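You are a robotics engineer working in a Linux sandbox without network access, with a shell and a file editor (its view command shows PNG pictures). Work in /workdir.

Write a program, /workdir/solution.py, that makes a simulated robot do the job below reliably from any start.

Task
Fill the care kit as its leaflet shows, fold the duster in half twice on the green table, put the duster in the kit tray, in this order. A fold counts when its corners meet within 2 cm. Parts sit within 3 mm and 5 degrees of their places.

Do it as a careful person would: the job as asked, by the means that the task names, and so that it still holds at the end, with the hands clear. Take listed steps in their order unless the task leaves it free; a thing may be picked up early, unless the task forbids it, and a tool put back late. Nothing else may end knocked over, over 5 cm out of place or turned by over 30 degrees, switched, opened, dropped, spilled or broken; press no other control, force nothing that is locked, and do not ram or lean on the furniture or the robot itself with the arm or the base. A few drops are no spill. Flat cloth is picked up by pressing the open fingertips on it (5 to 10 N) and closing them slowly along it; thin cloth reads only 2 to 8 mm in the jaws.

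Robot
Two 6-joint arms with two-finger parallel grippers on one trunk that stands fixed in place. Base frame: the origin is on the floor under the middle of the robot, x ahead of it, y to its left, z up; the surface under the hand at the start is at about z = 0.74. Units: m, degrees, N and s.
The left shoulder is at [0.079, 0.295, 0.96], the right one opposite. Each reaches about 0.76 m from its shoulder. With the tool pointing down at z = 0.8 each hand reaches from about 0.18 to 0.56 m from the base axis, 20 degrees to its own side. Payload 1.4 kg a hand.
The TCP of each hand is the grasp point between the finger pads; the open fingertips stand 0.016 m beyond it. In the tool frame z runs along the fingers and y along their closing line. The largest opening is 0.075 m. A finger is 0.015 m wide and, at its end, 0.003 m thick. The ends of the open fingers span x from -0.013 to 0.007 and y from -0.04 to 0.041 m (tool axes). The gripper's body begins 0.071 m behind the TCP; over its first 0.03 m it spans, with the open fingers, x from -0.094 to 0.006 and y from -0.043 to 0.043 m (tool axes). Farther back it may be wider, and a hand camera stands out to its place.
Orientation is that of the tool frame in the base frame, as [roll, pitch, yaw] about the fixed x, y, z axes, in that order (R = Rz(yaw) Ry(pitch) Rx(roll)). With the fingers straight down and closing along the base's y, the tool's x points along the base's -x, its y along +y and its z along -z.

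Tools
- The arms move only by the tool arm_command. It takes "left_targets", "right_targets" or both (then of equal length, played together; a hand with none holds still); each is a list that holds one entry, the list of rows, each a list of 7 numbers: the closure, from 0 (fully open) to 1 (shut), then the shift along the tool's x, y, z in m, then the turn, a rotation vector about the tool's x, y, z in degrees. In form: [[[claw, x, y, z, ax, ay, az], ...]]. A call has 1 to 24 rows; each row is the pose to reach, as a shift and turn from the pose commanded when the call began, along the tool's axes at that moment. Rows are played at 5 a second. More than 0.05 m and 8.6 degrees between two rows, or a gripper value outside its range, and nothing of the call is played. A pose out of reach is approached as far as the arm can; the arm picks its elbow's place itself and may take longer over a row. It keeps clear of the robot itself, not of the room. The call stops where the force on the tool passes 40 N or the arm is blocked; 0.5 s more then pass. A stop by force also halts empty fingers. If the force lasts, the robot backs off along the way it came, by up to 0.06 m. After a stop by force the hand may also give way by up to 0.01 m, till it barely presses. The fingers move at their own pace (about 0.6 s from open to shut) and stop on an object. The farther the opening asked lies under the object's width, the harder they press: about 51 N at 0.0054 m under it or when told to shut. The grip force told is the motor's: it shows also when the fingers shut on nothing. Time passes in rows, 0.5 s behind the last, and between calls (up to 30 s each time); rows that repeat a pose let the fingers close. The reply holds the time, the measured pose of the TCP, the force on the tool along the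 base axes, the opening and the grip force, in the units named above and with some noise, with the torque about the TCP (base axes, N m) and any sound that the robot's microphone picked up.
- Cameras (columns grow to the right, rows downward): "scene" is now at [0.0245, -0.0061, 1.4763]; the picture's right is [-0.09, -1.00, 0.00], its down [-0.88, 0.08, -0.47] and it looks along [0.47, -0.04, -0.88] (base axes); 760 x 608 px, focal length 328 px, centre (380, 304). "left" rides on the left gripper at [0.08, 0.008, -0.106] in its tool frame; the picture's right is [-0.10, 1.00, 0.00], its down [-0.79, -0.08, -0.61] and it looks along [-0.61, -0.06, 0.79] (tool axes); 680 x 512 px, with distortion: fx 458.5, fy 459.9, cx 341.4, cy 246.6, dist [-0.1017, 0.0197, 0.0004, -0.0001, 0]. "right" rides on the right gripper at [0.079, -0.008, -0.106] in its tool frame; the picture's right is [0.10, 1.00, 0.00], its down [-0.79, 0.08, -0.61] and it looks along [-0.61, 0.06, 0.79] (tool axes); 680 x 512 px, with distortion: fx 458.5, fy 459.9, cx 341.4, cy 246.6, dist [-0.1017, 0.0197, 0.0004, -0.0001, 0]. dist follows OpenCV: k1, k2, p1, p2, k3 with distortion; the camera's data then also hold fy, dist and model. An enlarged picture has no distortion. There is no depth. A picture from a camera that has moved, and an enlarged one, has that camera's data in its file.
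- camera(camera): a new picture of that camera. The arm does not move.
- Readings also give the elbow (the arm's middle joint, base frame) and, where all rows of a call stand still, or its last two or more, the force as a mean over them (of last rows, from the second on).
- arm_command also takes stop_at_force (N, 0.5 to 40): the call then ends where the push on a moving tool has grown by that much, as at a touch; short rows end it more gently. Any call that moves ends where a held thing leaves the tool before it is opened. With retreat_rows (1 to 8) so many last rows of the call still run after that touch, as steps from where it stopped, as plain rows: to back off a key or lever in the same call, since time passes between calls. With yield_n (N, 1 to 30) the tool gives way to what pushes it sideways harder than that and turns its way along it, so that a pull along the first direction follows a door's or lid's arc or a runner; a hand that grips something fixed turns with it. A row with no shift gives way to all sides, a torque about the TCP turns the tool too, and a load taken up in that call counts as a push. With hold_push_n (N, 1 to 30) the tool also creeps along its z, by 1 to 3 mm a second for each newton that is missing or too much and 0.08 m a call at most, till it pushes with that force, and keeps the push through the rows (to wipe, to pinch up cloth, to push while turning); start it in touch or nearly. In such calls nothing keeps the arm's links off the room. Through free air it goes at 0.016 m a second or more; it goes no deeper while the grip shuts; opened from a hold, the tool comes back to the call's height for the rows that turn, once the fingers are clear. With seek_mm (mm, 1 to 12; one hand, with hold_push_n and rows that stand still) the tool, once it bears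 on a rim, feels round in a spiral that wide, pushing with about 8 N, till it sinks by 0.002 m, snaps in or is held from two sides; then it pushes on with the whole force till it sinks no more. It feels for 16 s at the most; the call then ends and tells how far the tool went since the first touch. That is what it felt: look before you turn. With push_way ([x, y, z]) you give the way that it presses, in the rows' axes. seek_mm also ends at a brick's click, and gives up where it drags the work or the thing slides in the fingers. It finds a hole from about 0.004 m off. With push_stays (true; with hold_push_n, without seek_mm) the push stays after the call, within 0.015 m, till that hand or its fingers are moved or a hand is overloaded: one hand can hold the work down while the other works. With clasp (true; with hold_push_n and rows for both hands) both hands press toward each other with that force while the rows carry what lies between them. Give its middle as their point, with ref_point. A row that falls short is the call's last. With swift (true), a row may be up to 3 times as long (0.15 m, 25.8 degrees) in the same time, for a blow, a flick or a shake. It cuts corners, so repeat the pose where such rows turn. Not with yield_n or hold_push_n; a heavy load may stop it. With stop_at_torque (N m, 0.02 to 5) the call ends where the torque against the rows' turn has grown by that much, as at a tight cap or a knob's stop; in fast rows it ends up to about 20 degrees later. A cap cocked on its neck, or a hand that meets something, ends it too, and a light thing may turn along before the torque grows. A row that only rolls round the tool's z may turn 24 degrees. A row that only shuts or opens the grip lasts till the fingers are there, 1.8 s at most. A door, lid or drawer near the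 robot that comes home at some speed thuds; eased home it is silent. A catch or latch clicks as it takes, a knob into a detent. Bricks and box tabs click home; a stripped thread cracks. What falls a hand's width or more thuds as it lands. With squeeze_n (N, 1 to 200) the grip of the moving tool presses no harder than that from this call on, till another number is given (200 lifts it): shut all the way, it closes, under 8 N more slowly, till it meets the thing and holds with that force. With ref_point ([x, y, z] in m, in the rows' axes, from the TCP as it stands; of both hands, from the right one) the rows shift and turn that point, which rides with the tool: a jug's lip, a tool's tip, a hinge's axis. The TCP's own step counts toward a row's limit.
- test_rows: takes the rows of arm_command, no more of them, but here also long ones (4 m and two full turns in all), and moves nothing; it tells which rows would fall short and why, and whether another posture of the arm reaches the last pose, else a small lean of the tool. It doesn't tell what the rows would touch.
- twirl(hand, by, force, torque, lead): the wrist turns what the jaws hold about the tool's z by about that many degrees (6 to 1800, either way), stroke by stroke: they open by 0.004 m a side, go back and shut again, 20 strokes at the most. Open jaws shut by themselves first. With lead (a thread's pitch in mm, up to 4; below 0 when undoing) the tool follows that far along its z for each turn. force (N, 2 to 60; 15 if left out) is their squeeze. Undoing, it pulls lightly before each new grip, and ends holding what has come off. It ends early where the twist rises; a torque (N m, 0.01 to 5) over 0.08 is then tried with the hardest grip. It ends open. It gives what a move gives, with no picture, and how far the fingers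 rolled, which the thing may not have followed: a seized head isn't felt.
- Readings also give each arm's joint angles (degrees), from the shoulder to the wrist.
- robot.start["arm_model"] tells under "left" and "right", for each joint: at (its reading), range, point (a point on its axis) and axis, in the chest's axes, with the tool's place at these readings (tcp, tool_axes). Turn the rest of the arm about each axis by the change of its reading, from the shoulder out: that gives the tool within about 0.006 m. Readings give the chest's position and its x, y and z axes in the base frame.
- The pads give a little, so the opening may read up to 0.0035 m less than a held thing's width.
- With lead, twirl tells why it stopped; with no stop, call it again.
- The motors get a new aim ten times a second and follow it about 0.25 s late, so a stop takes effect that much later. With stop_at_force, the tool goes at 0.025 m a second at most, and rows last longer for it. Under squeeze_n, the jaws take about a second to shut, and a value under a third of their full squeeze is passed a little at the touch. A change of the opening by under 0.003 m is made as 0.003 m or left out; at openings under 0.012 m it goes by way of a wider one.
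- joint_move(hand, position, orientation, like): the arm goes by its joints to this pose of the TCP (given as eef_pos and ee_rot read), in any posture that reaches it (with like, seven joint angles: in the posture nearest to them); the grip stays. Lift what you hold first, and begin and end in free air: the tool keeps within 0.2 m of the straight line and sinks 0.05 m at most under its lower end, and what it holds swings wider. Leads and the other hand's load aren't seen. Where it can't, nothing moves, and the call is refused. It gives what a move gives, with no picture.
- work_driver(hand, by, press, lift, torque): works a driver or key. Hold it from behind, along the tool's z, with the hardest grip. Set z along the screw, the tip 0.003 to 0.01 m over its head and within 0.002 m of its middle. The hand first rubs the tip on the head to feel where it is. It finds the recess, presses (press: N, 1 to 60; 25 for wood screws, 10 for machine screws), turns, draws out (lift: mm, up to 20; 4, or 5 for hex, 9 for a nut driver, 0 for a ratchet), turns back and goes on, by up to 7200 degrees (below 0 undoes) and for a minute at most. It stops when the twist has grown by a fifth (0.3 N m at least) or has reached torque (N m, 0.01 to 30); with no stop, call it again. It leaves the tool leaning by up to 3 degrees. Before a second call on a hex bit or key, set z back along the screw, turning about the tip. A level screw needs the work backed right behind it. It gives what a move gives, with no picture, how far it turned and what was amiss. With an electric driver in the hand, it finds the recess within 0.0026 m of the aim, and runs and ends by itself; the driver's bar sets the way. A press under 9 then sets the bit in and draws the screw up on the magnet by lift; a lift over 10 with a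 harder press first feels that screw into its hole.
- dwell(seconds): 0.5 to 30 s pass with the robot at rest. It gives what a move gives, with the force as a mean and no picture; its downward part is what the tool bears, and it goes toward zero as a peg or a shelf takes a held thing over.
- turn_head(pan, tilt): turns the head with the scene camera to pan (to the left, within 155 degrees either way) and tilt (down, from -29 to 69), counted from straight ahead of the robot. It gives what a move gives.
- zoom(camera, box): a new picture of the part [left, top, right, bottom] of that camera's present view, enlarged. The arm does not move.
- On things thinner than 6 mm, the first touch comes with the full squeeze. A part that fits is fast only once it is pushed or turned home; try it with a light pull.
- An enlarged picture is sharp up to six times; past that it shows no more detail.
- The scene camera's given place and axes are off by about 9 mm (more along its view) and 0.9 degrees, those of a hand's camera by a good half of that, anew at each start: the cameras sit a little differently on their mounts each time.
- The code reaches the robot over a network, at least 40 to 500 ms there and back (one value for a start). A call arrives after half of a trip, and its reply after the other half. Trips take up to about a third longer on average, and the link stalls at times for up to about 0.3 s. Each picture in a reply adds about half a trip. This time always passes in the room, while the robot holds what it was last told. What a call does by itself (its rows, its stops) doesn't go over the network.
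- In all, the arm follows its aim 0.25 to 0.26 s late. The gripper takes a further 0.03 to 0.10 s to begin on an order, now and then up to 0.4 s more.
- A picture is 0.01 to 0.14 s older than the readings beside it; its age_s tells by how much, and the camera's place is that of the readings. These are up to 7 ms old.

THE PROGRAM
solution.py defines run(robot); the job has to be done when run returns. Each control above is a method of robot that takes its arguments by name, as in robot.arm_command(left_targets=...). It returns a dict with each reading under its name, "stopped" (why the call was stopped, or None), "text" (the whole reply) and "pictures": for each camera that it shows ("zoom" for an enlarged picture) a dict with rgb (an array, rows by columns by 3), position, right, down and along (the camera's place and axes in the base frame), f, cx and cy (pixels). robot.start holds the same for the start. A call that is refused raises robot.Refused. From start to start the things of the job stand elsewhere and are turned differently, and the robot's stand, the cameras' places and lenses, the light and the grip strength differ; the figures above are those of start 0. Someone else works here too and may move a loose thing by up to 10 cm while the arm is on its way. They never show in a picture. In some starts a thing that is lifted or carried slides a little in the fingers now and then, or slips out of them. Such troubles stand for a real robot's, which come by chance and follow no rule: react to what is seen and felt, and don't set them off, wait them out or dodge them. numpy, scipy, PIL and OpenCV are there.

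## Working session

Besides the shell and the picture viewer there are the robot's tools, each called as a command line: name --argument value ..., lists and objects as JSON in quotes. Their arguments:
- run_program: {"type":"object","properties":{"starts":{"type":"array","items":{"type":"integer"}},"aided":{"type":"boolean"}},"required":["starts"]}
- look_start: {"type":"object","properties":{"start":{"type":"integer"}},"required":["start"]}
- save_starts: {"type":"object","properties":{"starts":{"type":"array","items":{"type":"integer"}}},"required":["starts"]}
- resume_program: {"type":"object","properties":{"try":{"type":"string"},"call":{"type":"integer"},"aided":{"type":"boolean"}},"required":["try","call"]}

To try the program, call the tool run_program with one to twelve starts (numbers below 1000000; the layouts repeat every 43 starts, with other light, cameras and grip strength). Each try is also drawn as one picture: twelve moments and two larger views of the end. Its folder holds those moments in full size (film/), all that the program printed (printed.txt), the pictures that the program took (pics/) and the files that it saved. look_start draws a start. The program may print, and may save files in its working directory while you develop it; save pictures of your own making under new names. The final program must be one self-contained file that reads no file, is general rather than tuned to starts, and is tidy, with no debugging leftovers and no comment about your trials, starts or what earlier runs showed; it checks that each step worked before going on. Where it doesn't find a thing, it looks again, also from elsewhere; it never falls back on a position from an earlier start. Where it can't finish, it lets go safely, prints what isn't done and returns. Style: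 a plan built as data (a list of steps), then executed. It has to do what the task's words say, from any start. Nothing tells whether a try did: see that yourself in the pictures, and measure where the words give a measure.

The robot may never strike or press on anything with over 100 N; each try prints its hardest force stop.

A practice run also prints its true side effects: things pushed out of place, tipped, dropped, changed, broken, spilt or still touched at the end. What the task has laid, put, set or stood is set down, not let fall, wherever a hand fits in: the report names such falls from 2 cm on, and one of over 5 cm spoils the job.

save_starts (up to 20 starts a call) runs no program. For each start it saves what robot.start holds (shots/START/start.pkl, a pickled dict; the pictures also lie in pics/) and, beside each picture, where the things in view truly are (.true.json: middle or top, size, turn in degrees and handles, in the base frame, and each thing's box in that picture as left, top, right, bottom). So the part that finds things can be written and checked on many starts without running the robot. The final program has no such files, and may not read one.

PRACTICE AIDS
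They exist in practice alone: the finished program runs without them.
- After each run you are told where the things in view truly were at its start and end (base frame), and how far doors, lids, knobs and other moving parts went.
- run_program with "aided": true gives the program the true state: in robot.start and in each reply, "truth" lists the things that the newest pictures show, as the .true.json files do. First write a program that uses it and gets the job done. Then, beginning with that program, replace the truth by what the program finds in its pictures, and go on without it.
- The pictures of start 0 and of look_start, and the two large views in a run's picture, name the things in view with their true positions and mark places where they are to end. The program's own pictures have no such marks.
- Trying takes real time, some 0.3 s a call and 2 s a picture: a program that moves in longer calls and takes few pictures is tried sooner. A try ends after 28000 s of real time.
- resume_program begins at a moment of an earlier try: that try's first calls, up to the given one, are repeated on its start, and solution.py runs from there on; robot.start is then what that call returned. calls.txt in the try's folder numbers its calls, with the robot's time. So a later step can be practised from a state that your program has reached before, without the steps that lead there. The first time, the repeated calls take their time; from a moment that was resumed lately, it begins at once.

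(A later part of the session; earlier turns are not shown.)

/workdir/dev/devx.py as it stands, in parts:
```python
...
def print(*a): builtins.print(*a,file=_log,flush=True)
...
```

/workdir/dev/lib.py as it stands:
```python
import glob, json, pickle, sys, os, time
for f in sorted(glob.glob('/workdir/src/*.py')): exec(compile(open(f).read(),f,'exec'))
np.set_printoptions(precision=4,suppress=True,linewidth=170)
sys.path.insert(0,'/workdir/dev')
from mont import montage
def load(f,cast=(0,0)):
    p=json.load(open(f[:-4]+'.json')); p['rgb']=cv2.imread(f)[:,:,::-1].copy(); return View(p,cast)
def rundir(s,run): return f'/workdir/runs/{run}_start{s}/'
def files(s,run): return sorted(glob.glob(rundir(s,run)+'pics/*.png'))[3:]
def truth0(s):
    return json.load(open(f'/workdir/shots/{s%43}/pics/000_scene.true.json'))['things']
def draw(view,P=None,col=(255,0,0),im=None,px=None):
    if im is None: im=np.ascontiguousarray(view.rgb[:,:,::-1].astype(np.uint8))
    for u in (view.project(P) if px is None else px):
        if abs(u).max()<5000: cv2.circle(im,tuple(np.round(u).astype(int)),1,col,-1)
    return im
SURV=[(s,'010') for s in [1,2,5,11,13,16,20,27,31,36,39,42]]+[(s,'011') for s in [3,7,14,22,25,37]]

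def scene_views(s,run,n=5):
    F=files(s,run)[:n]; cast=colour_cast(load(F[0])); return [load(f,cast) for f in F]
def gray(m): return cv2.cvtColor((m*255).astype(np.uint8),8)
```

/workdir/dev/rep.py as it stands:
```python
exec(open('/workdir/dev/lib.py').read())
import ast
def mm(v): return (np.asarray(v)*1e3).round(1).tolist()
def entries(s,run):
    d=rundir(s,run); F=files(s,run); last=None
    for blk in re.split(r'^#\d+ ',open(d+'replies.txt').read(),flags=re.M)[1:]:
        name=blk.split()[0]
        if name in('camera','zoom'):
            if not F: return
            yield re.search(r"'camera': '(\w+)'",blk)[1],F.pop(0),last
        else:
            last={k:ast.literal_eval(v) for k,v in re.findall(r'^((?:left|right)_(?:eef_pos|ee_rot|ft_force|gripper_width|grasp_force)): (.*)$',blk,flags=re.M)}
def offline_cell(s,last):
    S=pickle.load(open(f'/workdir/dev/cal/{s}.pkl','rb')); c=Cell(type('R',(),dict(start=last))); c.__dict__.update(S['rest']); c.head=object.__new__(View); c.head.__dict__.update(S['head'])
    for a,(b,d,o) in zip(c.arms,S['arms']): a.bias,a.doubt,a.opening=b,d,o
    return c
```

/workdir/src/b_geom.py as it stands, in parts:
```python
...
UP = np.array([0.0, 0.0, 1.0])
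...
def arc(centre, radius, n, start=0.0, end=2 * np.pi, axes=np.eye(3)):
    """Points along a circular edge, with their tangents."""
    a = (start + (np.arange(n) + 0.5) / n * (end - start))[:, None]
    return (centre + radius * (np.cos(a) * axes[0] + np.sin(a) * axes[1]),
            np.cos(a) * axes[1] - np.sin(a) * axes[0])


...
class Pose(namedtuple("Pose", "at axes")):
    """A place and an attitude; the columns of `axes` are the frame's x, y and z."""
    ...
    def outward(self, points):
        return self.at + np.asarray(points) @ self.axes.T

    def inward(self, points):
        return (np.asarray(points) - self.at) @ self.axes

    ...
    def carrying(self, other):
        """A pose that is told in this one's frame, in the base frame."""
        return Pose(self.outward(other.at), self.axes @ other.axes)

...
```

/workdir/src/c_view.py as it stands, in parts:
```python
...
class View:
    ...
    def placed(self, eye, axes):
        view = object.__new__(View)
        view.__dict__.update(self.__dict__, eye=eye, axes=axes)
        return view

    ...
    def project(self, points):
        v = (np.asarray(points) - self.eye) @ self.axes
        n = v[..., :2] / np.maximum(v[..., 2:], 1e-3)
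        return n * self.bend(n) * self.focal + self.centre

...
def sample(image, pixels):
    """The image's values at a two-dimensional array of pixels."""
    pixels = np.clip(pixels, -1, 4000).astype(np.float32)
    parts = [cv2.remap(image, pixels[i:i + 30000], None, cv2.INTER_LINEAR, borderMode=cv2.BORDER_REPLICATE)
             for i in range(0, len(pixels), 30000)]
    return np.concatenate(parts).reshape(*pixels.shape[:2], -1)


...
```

View /workdir/pics/m.png

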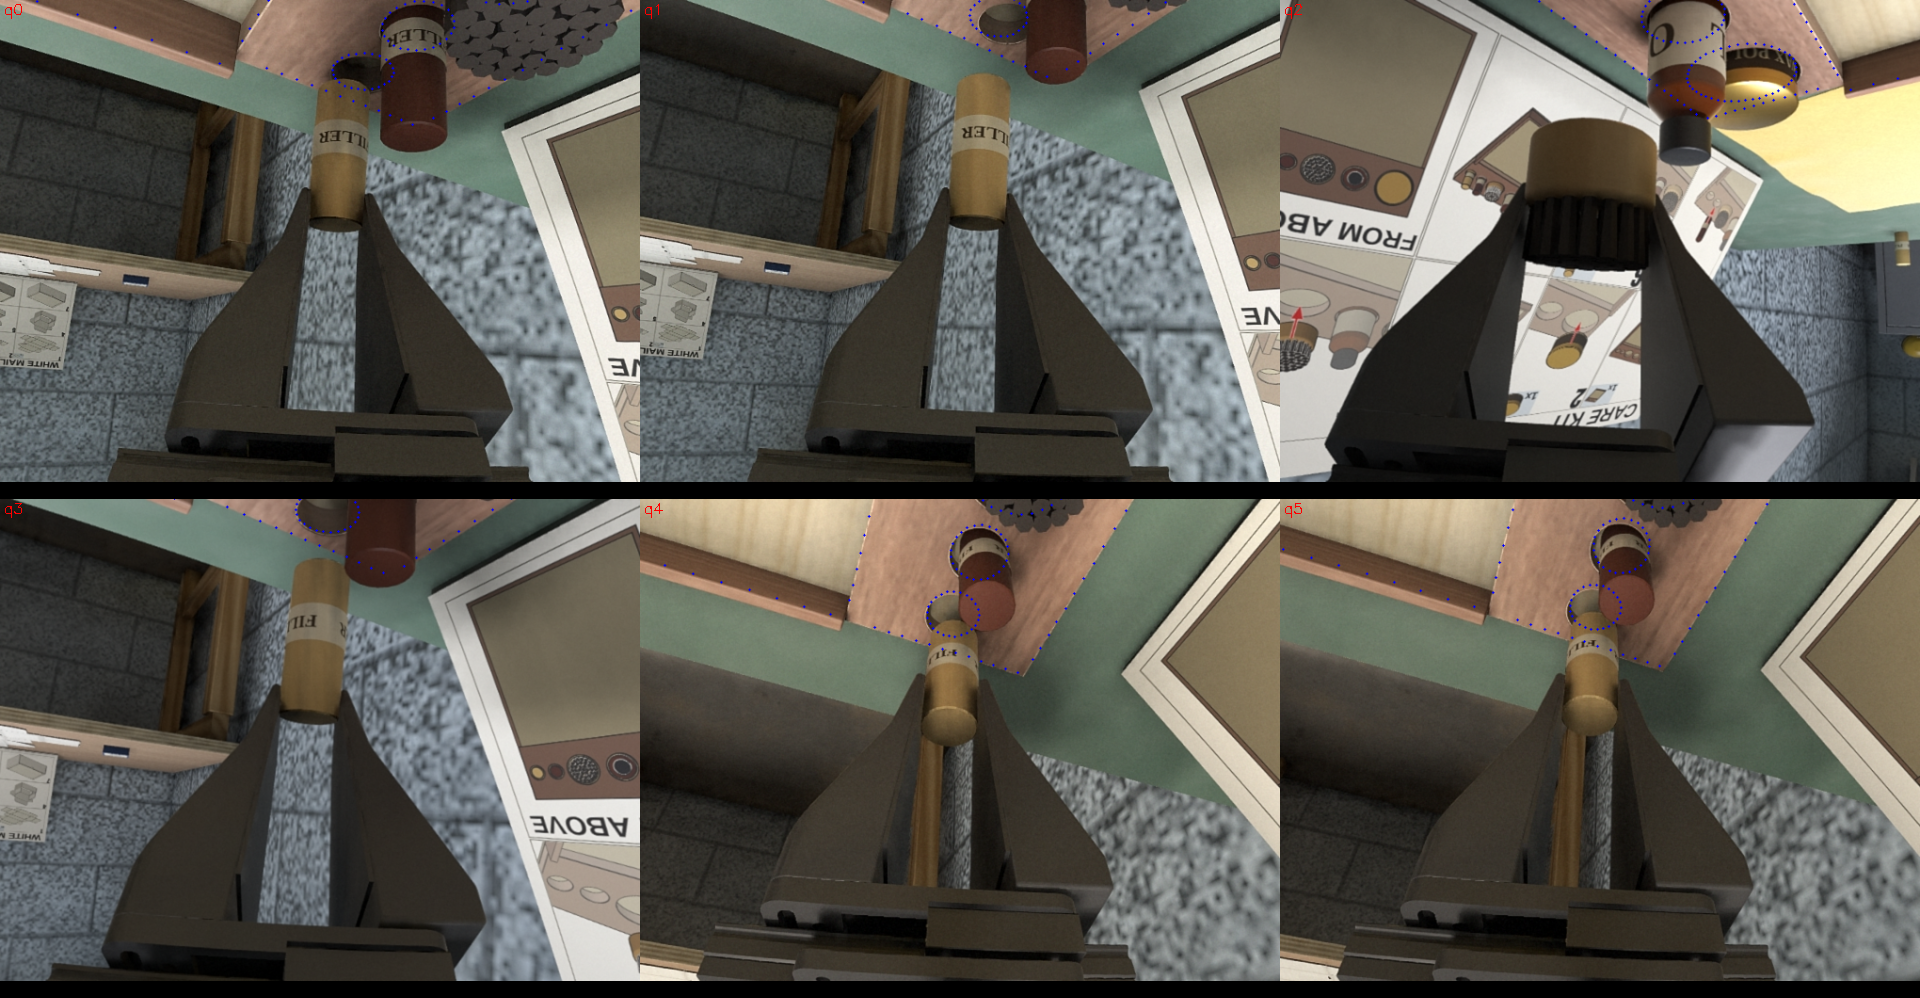

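```bash
cd /workdir && for s in 0 8 11 14 33 30; do echo == $s; grep  'PART\|^  down\|^  seek\|sits.*\[\|Trying' runs/062_start$s/log.txt | cut -c1-110 | awk '/^PART/{printf "\n%s:", $2; next} {sub(/stopped in.*/,"STOP"); printf " |%s", $0}' | sed 's/  */ /g' | cut -c1-420; echo; done
```

```text
== 0

polish: | sits polish tin [-11.1, 4.8, 0.0] | down [-0.8, 0.9, -10.0] [ 0.6 -0.6 1.3] None | sits polish tin [0.9, -1.4, 0.0]
oil: | down [-0.1, -0.0, -12.5] [ 0.7 -0.7 0.6] None | sits oil bottle [-0.9, -0.9, 0.0]
buffing: | down [-0.2, 0.3, -10.4] [-0.5 -0.1 1. ] STOP | sits buffing brush [-0.3, 0.9, 0.0]
dark: | down [-0.2, 0.6, -11.4] [-3.5 1.3 1.2] None | sits dark filler stick [0.0, 0.2, 0.0]
light: | down [1.4, 0.3, -10.7] [-0.4 -0.4 1.9] None | sits light filler stick [1.2, -0.3, 0.0]

== 8

polish: | sits polish tin [-10.9, 5.1, 0.0] |Trying again: the polish tin is no longer where it was. | sits polish tin [-10.9, 5.2, 0.0] | down [0.4, -0.0, 0.5] [ 4.7 0.4 -1.9] STOP | seek [-0.6, 4.1, -11.2] [-3.7 -1.4 5.4] None | sits polish tin [0.3, 2.2, 0.0]
oil: | down [0.5, -0.2, -11.8] [-1.9 0.1 0.2] None | sits oil bottle [-2.0, 0.2, 0.0]
buffing: | down [0.6, 0.0, -11.7] [-1.9 0.6 0.9] None | sits buffing brush [0.4, 1.4, 0.0]
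dark: | down [0.4, -0.6, -11.3] [-1.3 1. 2. ] None | sits dark filler stick [-0.4, 1.0, 0.0]
light: | down [-0.0, 0.5, -10.3] [-2.4 0.7 0.2] None | sits light filler stick [0.2, -0.2, 0.0]

== 11

polish: | sits polish tin [-12.5, 7.6, 0.0] | down [-0.1, 0.1, -10.3] [-0.1 -0.3 3. ] None | sits polish tin [1.1, -0.9, 0.0]
oil: | down [1.5, -0.6, -7.7] [ 1. -0.3 1.6] None | sits oil bottle [3.1, -1.1, 0.0]
buffing: | down [-0.9, -0.0, -0.7] [-5.4 1.3 0.8] STOP | seek [-2.7, 2.0, -13.5] [ 4.4 -2.6 8.7] None | sits buffing brush [0.7, -1.0, 0.0]
dark: | down [-0.5, 0.3, -1.8] [-1.9 0.2 -0.7] STOP | seek [-2.5, -1.9, -12.6] [ 6.6 -2. 4.2] None | print('PART',part.name,robot.n,robot.pics); open('tags.txt','a').write(f"{part.name.split()[0]} {robot.pic

== 14

polish: | sits polish tin [-13.1, 3.9, 0.0] | down [-2.2, -0.8, -3.4] [ 7.8 1.8 -1. ] STOP | seek [-3.3, -2.4, -10.7] [6. 2.5 4.6] None | sits polish tin [0.1, -1.6, 0.0]
oil: | down [-0.3, 0.0, -10.3] [1.8 1.3 0.8] None | sits oil bottle [1.4, -1.5, 0.0]
buffing: | down [0.1, -0.1, -8.1] [-3.8 0. -0.2] STOP | sits buffing brush [0.0, -1.8, 0.0]
dark: | down [-0.3, -0.5, -6.5] [ 6.3 1.9 -0.5] STOP | sits dark filler stick [-1.8, 0.3, 0.0]
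light: |Trying again: the kit tray is no longer where it was. |Trying again: the kit tray is no longer where it was. |Trying again: the kit tray is no longer where it was. |Trying again: the kit tray is no longer where it was. |Trying again: the kit tray is no longer where it was.

== 33

polish: | sits polish tin [-13.0, 6.0, 0.0] | down [1.3, -0.3, -10.1] [-5.4 -0.6 0.9] STOP | sits polish tin [2.2, 0.9, 0.0]
oil: | down [0.6, -0.3, -7.7] [-0.1 0.4 -0.4] None | sits oil bottle [2.3, -0.3, 0.0]
buffing: |Trying again: the kit tray is no longer where it was. | down [0.5, -0.0, -0.3] [ 0.1 0.1 -0.7] STOP | seek [2.2, 4.9, -13.2] [-8.6 -3.2 8.7] None | sits buffing brush [0.6, 1.8, 0.0]
dark: | down [0.0, -0.3, 0.3] [-2.8 0.4 -1. ] STOP | seek [1.7, -5.0, -11.5] [2.4 0.4 1.6] STOP | sits dark filler stick [-1.2, 1.3, 0.0]
light: |Trying again: the kit tray is no longer where it was. |Trying again: the kit tray is no longer where it was. |Trying again: the kit tray is no longer where it was. |Trying again: the kit tray is no longer where it was. |Trying again: the kit tray is no longer where it was. | print('PART',part.name,robot.n,robot.pics); open('tags.txt','a').write(f"{part.name.split()[0]} {robot.pic

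== 30

polish: | sits polish tin [-7.4, 2.8, 0.0] | down [-1.0, -0.2, -10.5] [3.7 1.9 2.1] STOP | sits polish tin [2.9, 0.2, 0.0]
oil: | down [-0.1, 1.0, -12.1] [-0.4 1. 0.1] None | sits oil bottle [1.9, -1.6, 0.0]
buffing: | down [-0.6, -0.0, -9.1] [-0.9 -0.1 0.9] None | sits buffing brush [1.4, 1.6, 0.0]
dark: | down [0.6, -0.3, 1.4] [ 3. -0.8 2.1] STOP | seek [0.8, 5.3, -0.6] [-5.9 -1.9 6.2] None |Trying again: the dark filler stick did not go into its hole. | down [-1.0, -0.2, -10.0] [-0.3 0.2 0.3] None | sits dark filler stick [2.0, 0.3, 0.0]
light: | down [0.1, -0.0, 0.6] [ 3.7 -1.3 2.8] STOP | seek [-0.6, 3.1, -0.7] [-4.5 -2.1 5.6] None |Trying again: the light filler stick did not go into its hole. |Trying again: the kit tray is no longer where it was. |Trying again: the kit tray is no longer where it was. |Trying again: the kit tray is no longer where it was. |Trying again: the right hand was stopped: STOP | print('PART',part.name,robot.n,robot.pics);
```

```bash
cd /workdir && sed -n '/PART dark/,$p' runs/062_start11/log.txt | grep -v '^   find' | head -60 | cut -c1-150
```

```text
PART dark filler stick 143 39
   sits dark filler stick False
  grasp left dark filler stick Grasp(turn=0, lean=24, tips=0.028) 11.6
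   match 134 136
   learn left [-0.3, -0.3, 0.7] [-0.2, -0.3, 0.3]
  confirm [0.5, -0.0, 0.0] ('err', [-0.2, 0.2, 0.0], 0)
   match 86 87
   learn left [-0.1, 0.2, -0.0] [0.0, 0.2, -0.0]
  confirm [0.5, -0.2, 0.0] ('err', [0.3, 0.0, 0.0], 0)
  gripped [1.3, 0.8, 0.6] 18.0 21.2 None
  carried 15.0 18.0
   match 222 230
   learn left [-0.1, -0.2, 0.0] [-0.1, -0.2, -0.0]
  rough [0.0, 0.0, 1.0] 0.0 0.34
  hold [0.8, 0.3, 0.0] [ 0.2 -0.7] 1.0
  foot ('err', [1.8, -0.4, -0.7], 1)
  stood [1.0, -0.3, 0.1] None
  grasp right dark filler stick Grasp(turn=-50, lean=24, tips=0.037) 9.8
  grasp right dark filler stick Grasp(turn=0, lean=24, tips=0.037) 11.3
   match 186 198
   learn right [-0.4, 0.1, -0.3] [-0.2, 0.1, -0.2]
  confirm [-1.4, 0.9, 0.0] ('err', [1.2, 1.0, 0.0], 0)
   match 138 143
   learn right [0.3, 0.0, -0.3] [0.4, -0.2, -0.3]
  confirm [-0.2, 0.7, 0.0] ('err', [1.0, 1.7, 0.0], 0)
  gripped [-0.1, 0.1, -0.9] 17.8 21.7 None
  carried 40.0 17.8
   match 59 60
   learn right [-0.4, 1.3, -0.8] [-0.1, 0.8, -0.1]
  rough [0.0, 0.0, -3.0] -4.0 0.31
  hold [-0.6, -0.4, -1.9] [-0.2 -2.8] 0.78
  foot ('err', [0.5, 0.5, 0.7], 1)
   match 57 57
   learn right [0.5, 1.0, 0.4] [0.4, 0.8, 0.2]
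  rough [0.0, 0.0, 0.0] 0.0 0.29
  hold [-0.0, -0.1, 0.2] [-0.   0.3] 0.78
  foot ('err', [0.3, 1.8, -0.1], 2)
  over [-1.8, 0.6, 0.9]
  over [2.9, -0.9, 6.1]
  over [-1.9, -0.3, 0.2]
  down [-0.5, 0.3, -1.8] [-1.9  0.2 -0.7] stopped in row 3 (right hand): the force on the tool changed by as much as was asked; the commanded pose now
  seek [-2.5, -1.9, -12.6] [ 6.6 -2.   4.2] None
   sits dark filler stick False
   match 182 182
   learn left [1.4, -0.2, 0.0] [0.4, -0.0, 0.2]
   match 134 137
   learn left [-0.1, 0.3, -0.1] [0.0, 0.2, 0.0]
   match 300 309
   learn left [0.5, 0.3, 0.5] [0.3, 0.2, 0.3]
   match 259 278
   learn right [0.1, -0.5, 0.3] [-0.0, -0.5, 0.3]
py", line 1308, in experiment
    print('PART',part.name,robot.n,robot.pics); open('tags.txt','a').write(f"{part.name.split()[0]} {robot.pics}\n"); seat_part(c,part)
                                                                                                                      ~~~~~~~~~^^^^^^^^
  File "solution.py", line 1213, in seat_part
    cell.survey_kit(part)
    ~~~~~~~~~~~~~~~^^^^^^
  File "solution.py", line 960, in survey_kit
    raise Trouble(f"the {wanted.name} was not found standing on the table")
<run_path>.Trouble: the dark filler stick was not found standing on the table
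```

```bash
cd /workdir && sed -n '/PART light/,$p' runs/062_start30/log.txt | grep -v '^   find' | tail -32 | cut -c1-250; grep -n -B32 -A20 "left the tool" runs/062_start30/replies.txt | grep -v "left_\|joint\|elbow\|chest\|head" | tail -60 | cut -c1-250; cat runs/062_start30/printed.txt | head; ls runs/062_start30
```

```text
  foot ('err', [1.3, -2.1, -0.1], 0)
Trying again: the kit tray is no longer where it was.
  carried 40.0 18.0
   match 140 143
   learn right [-0.3, 0.3, 0.1] [-0.3, 0.3, 0.0]
  rough [0.0, 0.0, -1.0] 0.0 0.34
  hold [1.0, 0.3, -1.6] [-0.1 -0.3] 0.84
  foot ('err', [2.5, 1.8, -1.3], 1)
  stood [-0.6, -0.6, -0.6] None
   sits light filler stick False
  grasp right light filler stick Grasp(turn=-70, lean=9, tips=0.037) 7.6
  grasp right light filler stick Grasp(turn=0, lean=9, tips=0.037) 11.7
   match 236 238
   learn right [-0.1, 0.2, 0.0] [-0.2, 0.2, 0.0]
  confirm [0.0, 0.0, 0.0] ('err', [1.6, 0.7, -1.0], 0)
   match 110 110
   learn right [0.6, -0.3, 0.1] [0.5, -0.4, 0.1]
  confirm [0.1, 0.2, 0.0] ('err', [1.7, 0.9, -1.0], 0)
  gripped [0.3, 0.0, -0.1] 18.0 21.1 None
Trying again: the right hand was stopped: stopped in row 11 (right hand): the held thing left the tool; the commanded pose is now the measured one.
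 last):
  File "solution.py", line 1274, in run
    try: experiment(Proxy(robot))
         ~~~~~~~~~~^^^^^^^^^^^^^^
  File "solution.py", line 1308, in experiment
    print('PART',part.name,robot.n,robot.pics); open('tags.txt','a').write(f"{part.name.split()[0]} {robot.pics}\n"); seat_part(c,part)
                                                                                                                      ~~~~~~~~~^^^^^^^^
  File "solution.py", line 1224, in seat_part
    raise Trouble(f"the {part.name} is not in its hole")
<run_path>.Trouble: the light filler stick is not in its hole

real 804
7520-right_ft_force: [0.1, 0.9, -2.2]
7521-right_moment: [-0.01, -0.02, -0.01]
7522-right_gripper_width: 0.018
7523-right_grasp_force: 20.6
7530-#440 arm_command {'right_targets': 19}
7531-t: 693.7
7540-right_eef_pos: [0.4679, -0.1817, 0.8519]
7541-right_ee_rot: [179.4, 7.1, 158.6]
7542-right_ft_force: [-1.0, -1.2, -0.1]
7543-right_moment: [-0.02, 0.0, -0.03]
7544-right_gripper_width: 0.0
7545-right_grasp_force: 28.2
7552:stopped in row 11 (right hand): the held thing left the tool; the commanded pose is now the measured one
7554-t: 694.8
7564-right_eef_pos: [0.4679, -0.1817, 0.8519]
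7565-right_ee_rot: [179.4, 7.1, 158.6]
7566-right_ft_force: [0.4, 0.5, 0.9]
7567-right_mean force: [-0.72, -0.14, 0.1]
7568-right_moment: [-0.04, -0.01, -0.03]
7569-right_gripper_width: 0.0
7570-right_grasp_force: 28.2
calls.txt
film
film.png
keep.pkl
log.txt
pics
printed.txt
replies.txt
solution.py
tags.txt
```

```bash
cd /workdir && grep -h -i "sound\|thud\|click" runs/06*/replies.txt | sort | uniq -c | head; grep -c "left the tool" runs/06*/replies.txt
```

```text
runs/060_start0/replies.txt:0
runs/060_start11/replies.txt:0
runs/060_start14/replies.txt:0
runs/060_start30/replies.txt:0
runs/060_start33/replies.txt:0
runs/060_start8/replies.txt:1
runs/061_start0/replies.txt:0
runs/061_start30/replies.txt:0
runs/061_start8/replies.txt:0
runs/062_start0/replies.txt:0
runs/062_start11/replies.txt:0
runs/062_start14/replies.txt:0
runs/062_start30/replies.txt:1
runs/062_start33/replies.txt:0
runs/062_start8/replies.txt:0
```

```bash
cd /workdir && for s in 0 8 11 14 33 30; do echo == $s; grep -B1 'FAILED' runs/062_start$s/log.txt | grep -v '^--' | paste - - | sed 's/  */ /g' | cut -c1-70 | tr '\n' ';'; echo; done; grep -n -B32 -A3 "left the tool" runs/060_start8/replies.txt | grep -v "joint\|elbow\|chest\|head\|moment" | tail -34 | cut -c1-200
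```

```text
== 0
 match 32 35	 learn left FAILED False; match 25 30	 learn left FAILED False; match 15 16	 learn left FAILED False; match 38 40	 learn right FAILED False;
== 8
 match 36 36	 learn left FAILED False; match 24 24	 learn left FAILED False; match 30 40	 learn left FAILED False; match 23 27	 learn left FAILED False; match 31 34	 learn left FAILED False; match 33 36	 learn left FAILED False; match 36 38	 learn right FAILED False;
== 11
 match 34 37	 learn left FAILED False;
== 14
 match 35 39	 learn left FAILED False; match 38 45	 learn left FAILED False; match 27 29	 learn right FAILED False; match 26 30	 learn right FAILED False; match 21 21	 learn right FAILED False; match 24 24	 learn right FAILED False; match 28 28	 learn right FAILED False;
== 33
 match 34 34	 learn left FAILED False; match 31 31	 learn right FAILED False; match 24 24	 learn right FAILED False; match 23 23	 learn right FAILED False; match 11 11	 learn right FAILED False; match 20 20	 learn right FAILED False; match 21 21	 learn right FAILED False;
== 30
 match 26 27	 learn left FAILED False; match 38 41	 learn right FAILED False; match 38 41	 learn right FAILED False; match 39 42	 learn right FAILED False;
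548-right_mean force: [0.14, 0.0, 0.98]
550-right_gripper_width: 0.0552
551-right_grasp_force: 22.6
558-#35 arm_command {'right_targets': 3}
559-t: 52.1
560-left_eef_pos: [0.1302, 0.5691, 0.9859]
561-left_ee_rot: [177.8, 1.3, -101.8]
562-left_ft_force: [-0.7, -0.7, -0.6]
564-left_gripper_width: 0.072
565-left_grasp_force: 0.1
568-right_eef_pos: [0.3796, 0.0035, 0.7968]
569-right_ee_rot: [179.3, 6.3, -138.0]
570-right_ft_force: [-0.8, -0.2, -1.5]
572-right_gripper_width: 0.0444
573-right_grasp_force: 0.0
580:stopped in row 3 (right hand): the held thing left the tool; the commanded pose is now the measured one
581-#36 arm_command {'left_targets': 1, 'squeeze_n': 200}
582-t: 53.7
583-left_eef_pos: [0.1301, 0.5693, 0.9859]
```

```bash
cd /workdir && sed -n '6770,6895p' runs/062_start14/replies.txt | grep -v "left_\|elbow\|chest\|head\|moment" | cut -c1-200; ls runs/062_start14/film
```

```text
right joints allow a turn about the tool's z of: [50.0, 0.0]
#396 arm_command {'right_targets': 4, 'stop_at_force': 8}
t: 545.4
right_eef_pos: [0.6392, -0.3292, 0.8534]
right_ee_rot: [177.3, 40.1, 115.0]
right_ft_force: [-5.8, -1.1, 0.0]
right_gripper_width: 0.0178
right_grasp_force: 21.4
right_joint angles: [3.6, 68.3, 0.0, 30.7, 60.9, 125.6, 61.1]
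right joints allow a turn about the tool's z of: [50.0, 0.0]
stopped in row 2 (right hand): the force on the tool changed by as much as was asked; the commanded pose now lies on the row's line, as far along as the tool got
#397 dwell {'seconds': 0.5}
t: 546.5
right_eef_pos: [0.6401, -0.3294, 0.8549]
right_ee_rot: [176.9, 40.2, 114.7]
right_ft_force: [-6.4, -0.9, 0.3]
right_mean force: [-6.2, -0.55, -0.51]
right_gripper_width: 0.0178
right_grasp_force: 22.1
right_joint angles: [3.6, 68.3, 0.0, 30.4, 60.9, 125.6, 61.1]
#398 camera {'camera': 'right'}
t: 547.8
right_eef_pos: [0.6402, -0.3294, 0.855]
right_ee_rot: [176.9, 40.2, 114.7]
right_ft_force: [-6.5, -0.5, 0.3]
right_mean force: [-5.92, -0.69, -0.54]
right_gripper_width: 0.0178
right_grasp_force: 21.6
right_joint angles: [3.6, 68.3, 0.0, 30.4, 60.9, 125.6, 61.1]
left joints allow a turn about the tool's z of: [120.0, -120.0]
t: 548.6
right_eef_pos: [0.6402, -0.3294, 0.855]
right_ee_rot: [176.9, 40.2, 114.7]
right_ft_force: [-5.3, -1.1, -1.7]
right_mean force: [-6.1, -0.47, -0.39]
right_gripper_width: 0.0178
right_grasp_force: 22.0
right_joint angles: [3.6, 68.3, 0.0, 30.3, 60.9, 125.6, 61.1]
left joints allow a turn about the tool's z of: [120.0, -120.0]
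#401 arm_command {'right_targets': 2}
t: 550.3
right_eef_pos: [0.6198, -0.3303, 0.8378]
right_ee_rot: [-175.6, 37.7, 119.5]
right_ft_force: [-3.4, 0.0, -4.0]
right_gripper_width: 0.0178
right_grasp_force: 21.2
right_joint angles: [3.6, 71.2, 0.0, 27.4, 67.3, 125.5, 61.1]
right joints allow a turn about the tool's z of: [50.0, 0.0]
stops so far: 1, the hardest at 40 N
stopped in row 2 (right hand): the force on the tool passed its limit at 40 N (the readings are from after the stop); the commanded pose is now the measured one
00_0s.png
01_21s.png
02_59s.png
03_96s.png
04_129s.png
05_164s.png
06_223s.png
07_263s.png
08_328s.png
09_385s.png
10_503s.png
11_550s.png
```

```bash
cd /workdir && cat > dev/t51.py <<'E'
exec(open('/workdir/dev/rep.py').read())
# label rings of the sticks: edge strength along the axis in pictures of held sticks
zs=np.arange(0.002,0.05,0.0005)
for name in ('dark filler stick','light filler stick'):
    acc=[]
    for s in (0,8,11,14,30,33):
        K=pickle.load(open(rundir(s,'062')+'keep.pkl','rb')); F=files(s,'062')
        for k in K:
            if k['ok'] and k['load'] and k['load'][0]==name:
                v=load(F[k['pic']-1]).placed(k['eye'],k['axes']); P=Pose(*k['tool']).carrying(Pose(*k['load'][1]))
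                l=P.inward(v.eye); t=np.arctan2(l[1],l[0])
                pts=np.array([P.outward(arc(UP*z,.0095,9,t-.6,t+.6)[0]) for z in zs])
                acc.append(np.median(sample(v.tones,v.project(pts)),1)[:,2])
    a=np.array(acc); d=np.diff(np.median(a,0)); print(name,len(acc),zs[d.argmax()]+.00025,zs[d.argmin()]+.00025, np.median(a,0)[::4].round(2))
E
python3 dev/t51.py; cat dev/ya.py
```

```text
dark filler stick 21 0.04925 0.027750000000000004 [-0.27 -0.27 -0.27 -0.27 -0.27 -0.27 -0.28 -0.23 -0.21 -0.22 -0.22 -0.21 -0.21 -0.27 -0.29 -0.29 -0.29 -0.29 -0.29 -0.3  -0.29 -0.3  -0.3  -0.29]
light filler stick 22 0.014750000000000001 0.028749999999999998 [-0.68 -0.68 -0.67 -0.66 -0.67 -0.66 -0.67 -0.44 -0.4  -0.41 -0.38 -0.37 -0.38 -0.45 -0.59 -0.6  -0.59 -0.6  -0.61 -0.61 -0.6  -0.61 -0.61 -0.59]
import os
TIP=np.array([.005,0,.016]); XX=np.array([1.,0,0]); Y=np.array([0,1.,0])
def dirv(b): return about_z(b)[:,0]
def spread(C): return mm(max(norm(p-q) for p in C for q in C))
def ready(robot):
    s=layout(robot); path=f'/workdir/dev/cal/{s}.pkl'
    if os.path.exists(path):
        c=restore(robot,path); c.left.opening=c.right.opening=WIDEST; c.park(c.left); c.park(c.right); c.call('turn_head',pan=0,tilt=HEAD_TILT)
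        c.rim=(np.array([[*LAY[s][:2],.74]]),None)
    else:
        c=setup(robot); dump(c,path[:-4])
    c.x0=c.table[0]-.308; return c,s
def pairs(tag,C): print(' ',tag,'SPREAD',spread(C),'far T-B',mm(C[2]-C[1])[:2],'held T-B',mm(C[3]-C[0])[:2],'held-far',mm((C[0]+C[3]-C[1]-C[2])/2)[:2])
CAM=box_points((.068,-.028,-.137),(.108,.028,-.097),.02); BODY=box_points((-.094,-.066,-.101),(.006,.066,-.071),.02); WR=box_points((-.075,-.035,-.2),(-.01,.035,-.1),.03)
def room(a,p):
    pts=p.outward(np.vstack([CAM,BODY,WR])); return min(a.leeway(p),np.maximum(pts[:,0]-.165,pts[:,2]-.84).min()+.002,pts[:,2].min()-.735)
def facing(c,m,u,half,lean,tilt,spare=.012):
    """u points left; tilt>0: tips point outward."""
    best=None
    for t in sorted(np.arange(tilt-48,tilt+49,3.),key=lambda t:abs(t-tilt)):
        if abs(t)>45: continue
        T=turned(-u*np.radians(t)); P={a:placing(TIP,m+u*half*a.side,T@attitude(bearing(-u*a.side),lean)) for a in c.arms}
        r=min(room(a,p) for a,p in P.items())
        if best is None or r>best[0]: best=r,t,P
        if r>spare: break
    c.info.append((round(best[1]),round(best[0]*1e3))); return best[2]
def level(c,m,u,half,lean):
    P={}
    for a in c.arms:
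        opts=[(l,t,placing(TIP,m+u*half*a.side,attitude(bearing(-u*a.side)+t*a.side,l))) for _,l,t in sorted((l-lean+1.3*abs(t),l,t) for l in range(lean,35,3) for t in range(-20,36,5))]
        l,t,P[a]=next((o for o in opts if room(a,o[2])>.012),None) or max(opts,key=lambda o:room(a,o[2])); c.info.append(('L',l,t))
    return P
def follow(c,W,**k): return c.move({a:[P[a] for P in W] for a in W[0]},limp=True,**k)
def down(c,arms): return np.mean([a.reading.axes.T@-UP for a in arms],0).tolist()
def gather(c,poses,w,force,out=0.,u=Y,step=0.,inward=XX):
    """step: how much higher the finger on the `inward` side stands."""
    arms=list(poses); c.grip(arms,w); tip=lambda x:np.arcsin(step/max(x,.02)); ax=np.cross(inward,UP)
    poses={a:p.turned_about(p.outward(TIP),turned(ax*tip(w))).shifted(UP*step/2) for a,p in poses.items()}
    for a,p in poses.items(): c.travel(a,p.shifted(-p.axes[:,2]*.04),height=.84)
    low={a:p.shifted(UP*.007) for a,p in poses.items()}
    c.move({a:[p] for a,p in low.items()},step=.01); c.settle(low)
    n=min(14,int(w/.0032)); ws=[w]*8+list(np.linspace(w,0,n+1)[1:])+[0]*2
    c.play({a:[(a.reading.turned_about(a.reading.outward(TIP),turned(ax*(tip(x)-tip(w)))).shifted(u*a.side*out*min(1,i/8)),x) for i,x in enumerate(ws)] for a in arms},limp=True,hold_push_n=force,push_way=down(c,arms))
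    print(' shut',[mm(a.pose.outward(TIP)-p.outward(TIP)) for a,p in poses.items()],[a.width for a in arms],c.stopped and c.stopped[:60]); return {a:a.pose.outward(TIP) for a in arms}
def note(c,tag): open('tags.txt','a').write(f"{tag} {c.robot.pics}\n")
def peek(c,a,tag,box=(170,90,510,345)): c.from_hand(a,box); note(c,tag)
def clear(c,arms):
    if len(arms)>1:
        d=unit(flat(c.left.pose.at-c.right.pose.at))
        c.move({a:[a.drawn_in(a.pose.shifted(UP*.03+d*a.side*.03+[0,.05*a.side,0]))] for a in arms})
    for a in sorted(arms,key=lambda a:a.pose.at[0]): c.park(a)
def let_go(c,arms,way,w=.022):
    c.grip(arms,w,4,limp=True)
    c.move({a:[a.drawn_in(a.pose.shifted(-a.pose.axes[:,2]*d+way*e)) for d,e in((.012,.003),(.05,.006))] for a in arms},step=.008,limp=True)
def fold1(c,inset=.025,lean=16,pull=.004,drag=.04,tilt=30,z=.008):
    c.survey_duster(); K=duster_corners(c.rim); C=cloth(c,'start'); c.info=[]
    u=unit(flat(K[0]+K[3]-K[1]-K[2])); M=at_height(K.mean(0),TABLE_Z); half=norm(K[0]+K[3]-K[1]-K[2])/4-inset
    end=np.array([np.clip(.35,c.x0+.05,c.x0+.13),max(0,c.table[1]+.045),TABLE_Z+z]); top=end+XX*(.17+drag)+UP*(.175-z)
    P=level(c,M,u,half,lean); gather(c,P,.037,6); half+=pull; assert min(a.width for a in c.arms)>.001
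    W=[{a:p.shifted(UP*.03) for a,p in P.items()},facing(c,(M+UP*.175)*.7+top*.3,u,half,lean,0),facing(c,top,Y,half,lean,12)]; follow(c,W,step=.02)
    W=[facing(c,m,Y,half,lean,t) for m,t in (((top+end+XX*.02)/2-UP*drag*.2,tilt*.6),(end+XX*.02+UP*.006,tilt),(end,tilt))]; follow(c,W,step=.012)
    print(' plan',c.info); let_go(c,c.arms,-XX); clear(c,c.arms)
    C=cloth(c,'fold1',end+XX*.08); print('GAPS',mm(C[3]-C[0])[:2],mm(C[2]-C[1])[:2])
def rect(c):
    c.survey_duster(); K=duster_corners(c.rim)
    if norm(K[0]-K[1])<norm(K[1]-K[2]): K=np.roll(K,1,0)
    return at_height(K.mean(0),TABLE_Z),unit(flat(K[1]+K[2]-K[0]-K[3])),K
def spin(c,offset=-15,r=.10,force=3,stretch=.002,rows=22,gy=.0):
    M,u,K=rect(c); u=u*np.sign(-u[1]); h=bearing(u); G=np.array([np.clip(.43,c.x0+.18,c.x0+.225),max(0.,c.table[1]+gy),TABLE_Z])
    def at(k): return {a:M+(G-M)*[min(1,1.5*k),np.clip(2*k-1,0,1),0]-a.side*dirv(h*(1-k)+offset)*(r+stretch*k) for a in c.arms}
    def path(k):
        P={}
        for a,p in at(k).items():
            head=.45*a.heading_to(p)-.55*90*a.side
            P[a]=next((q for q in (placing(TIP,p,attitude(head-(head-a.heading_to(p))*max(0,l-34)/14,l)) for l in range(22,45)) if a.reaches(q,.015)),placing(TIP,p,attitude(a.heading_to(p),44)))
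        return P
    P=path(0); c.grip(c.arms,0)
    print(' spinplan',[[(round(a.leeway(p)*1e3),round(np.degrees(np.arccos(-p.axes[2,2])))) for a,p in path(k).items()] for k in(0,.5,1)])
    for a,p in P.items(): c.travel(a,p.shifted(UP*.03),height=.84)
    c.move({a:[p.shifted(UP*.006)] for a,p in P.items()},step=.01); pw=down(c,c.arms)
    c.grip(list(P),0,7,hold_push_n=force,push_way=pw); dz={a:(a.pose.outward(TIP)-P[a].outward(TIP))[2] for a in P}
    W=[path(k) for k in np.linspace(0,1,rows+1)[1:]]; W+=W[-1:]*2
    c.play({a:[(a.aim(w[a].shifted(UP*dz[a])),0) for w in W] for a in P},limp=True,hold_push_n=force,push_way=pw)
    print(' spun',c.stopped,mm(list(dz.values())),[mm(a.pose.outward(TIP)-W[-1][a].outward(TIP)) for a in P])
    c.move({a:[a.pose.shifted(UP*.04)] for a in P},step=.01); clear(c,list(P))
    C=cloth(c,'turned',G); print('GAPS',mm(C[3]-C[0])[:2],mm(C[2]-C[1])[:2],'angle',round(bearing(C[1]+C[2]-C[0]-C[3])),'len',mm(norm(C[1]-C[0]))); return C
def near_end(c):
    c.survey_duster(); K=duster_corners(c.rim); K=K[np.argsort(K[:,0])]; near=K[:2][np.argsort(K[:2,1])]; far=K[2:][np.argsort(K[2:,1])]
    n=unit(flat(far.mean(0)-near.mean(0))); return at_height(near[0],TABLE_Z),at_height(near[1],TABLE_Z),n,np.cross(UP,n)
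def flip(c,C,a0=-.002,w=.039,force=12,ia=.013,ic=.022,lean=28,pull=.003,tilt=-25,grip=.042,zl=.012,zs=.014,wo=.05,static=1,out=.004,side=.005,step=.0015):
    R,Lf=c.right,c.left; Cl,O,n,u=near_end(c); d=a0+w/2; c.info=[]
    ats={R:Cl+n*(d-.002)+u*ic,Lf:O+n*(d-.003)-u*ia}; M=(ats[R]+ats[Lf])/2; half=norm(ats[R]-ats[Lf])/2; v=unit(ats[Lf]-ats[R])
    got=gather(c,level(c,M,v,half,lean),w,force,out,u,step,n); half+=pull; peek(c,Lf,'jaws')
    D=cloth(c,'pinched',M+n*.1,.22); print(' gath',mm((D-C)@n)); M=at_height((got[R]+got[Lf])/2,TABLE_Z); assert min(a.width for a in c.arms)>.001
    F=max(c.x0+.195,.43); B=np.array([F-.178,M[1],TABLE_Z+.17])
    follow(c,[facing(c,M+UP*.025,u,half,lean,5),facing(c,(M+B)/2+UP*.01,u,half,lean,15),facing(c,B,Y,half,lean,15)],step=.015)
    D=cloth(c,'dragged',B+[.18,0,-.17],.18); pairs('dragged',D)
    far=at_height(D[[1,2]].mean(0),TABLE_Z); n=unit(flat(far-B)-Y*(half+side)); u=np.cross(UP,n); E=far-u*(half+side)-n*grip; mid=E-n*.03; print(' F',mm(F),mm(far[:2]),'dir',round(bearing(n)))
    P=lambda x,z,t:facing(c,E+n*x+UP*z,u,half,lean,t)
    Q=P(0,zl,tilt); t=c.info[-1][0]; follow(c,[P(-.12,.135,5),P(-.075,.075,tilt*.7),P(-.04,.03,tilt),P(-.015,zl+.004,tilt),Q],step=.012); c.settle(Q,.002,1)
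    D=cloth(c,'laid',mid,.14); pairs('laid',D); print(' far moved',mm(D[[1,2]].mean(0)-far)[:2]); peek(c,Lf,'h1')
    cl=n*np.cos(np.radians(t))+UP*np.sin(np.radians(t)); sh=-cl*wo/2*static+UP*(abs(cl[2])*wo/2*(1-abs(static)))
    c.play({a:[(a.aim(p.shifted(sh*k)),wo*k) for k in (.15,.3,.5,.75,1,1,1)] for a,p in Q.items()},limp=True); pairs('open',cloth(c,'open',mid,.14)); peek(c,Lf,'h2')
    x=sh@n-wo/2*cl@n
    def low(x,t):
        P(x+wo/2,zs,t); t=c.info.pop()[0]; return P(x+wo/2*np.cos(np.radians(t)),zs+wo/2*abs(np.sin(np.radians(t))),t)
    follow(c,[low(x+.004,0),low(.01,10),low(.04,15)],step=.008); peek(c,Lf,'h3')
    c.move({a:[a.drawn_in(a.pose.shifted(UP*.04))] for a in c.arms},step=.02,limp=True); print(' plan',c.info)
    clear(c,c.arms); C=cloth(c,'fold2',mid,.14); pairs('END',C); print(' far moved',mm(C[[1,2]].mean(0)-far)[:2]); return C
def ends(rim,M,u,band=.022):
    d=rim[0]-M; near=abs(d@np.cross(UP,u))<band; t=d@u
    return t[near&(t<0)].max(),t[near&(t>0)].min()
def stow(c,C,w=.05,force=10,frac=.55,a0=-.008,tilt=30,step=.005):
    R=c.right; c.survey_duster(); K=duster_corners(c.rim); mid=at_height(K.mean(0),TABLE_Z); e=unit(flat(K[2]-K[1])); u=np.cross(UP,e)
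    E=at_height(K[1]+(K[2]-K[1])*frac,TABLE_Z); t0,t1=ends(c.rim,E+u*.08,u); E=E+u*(.08+t0)
    def pose(p,h,t=0):
        Q=[placing(TIP,p,turned(dirv(h)*np.radians(t))@attitude(h,l)) for l in range(0,45,3)]; return next((q for q in Q if R.reaches(q,.015)),Q[-1])
    h=bearing(e); got=gather(c,{R:pose(E+u*(a0+w/2),h)},w,force,step=step,inward=u)[R]; D=cloth(c,'gripped',mid,.14); print(' moved',mm((D-C)@u)); peek(c,R,'edge')
    tray=np.array([c.table[0]-.146,c.table[1]-.266,.745]); L=.13; end=tray+[(frac-.5)*.16,-.065,.010]; H=.766+.175; top=at_height(end+Y*(L+.025),H)
    W=[pose(at_height(got+u*.01,.78),h),pose(at_height(got+u*.06,.85),h),pose(at_height(got+u*.09,H),h),pose(top,0)]
    V=[pose(at_height(top,.745+L+.015),0,5),pose(at_height(end+Y*(L*.5+.012),.745+L*.5),0,tilt*.6),pose(end+Y*.015+UP*.006,0,tilt),pose(end,0,tilt)]
    print(' room',[round(R.leeway(p)*1e3) for p in W+V]); c.move({R:W},step=.012,limp=True); c.call('dwell',seconds=.5); D=cloth(c,'hang',tray+Y*.08+UP*.1,.18); print(' hang',mm(D-D.mean(0)))
    c.move({R:V},step=.008,limp=True); pairs('put',cloth(c,'put',tray,.16))
    let_go(c,[R],-Y,.03); c.park(R); C=cloth(c,'final',tray,.16); pairs('TRAY',C)
```

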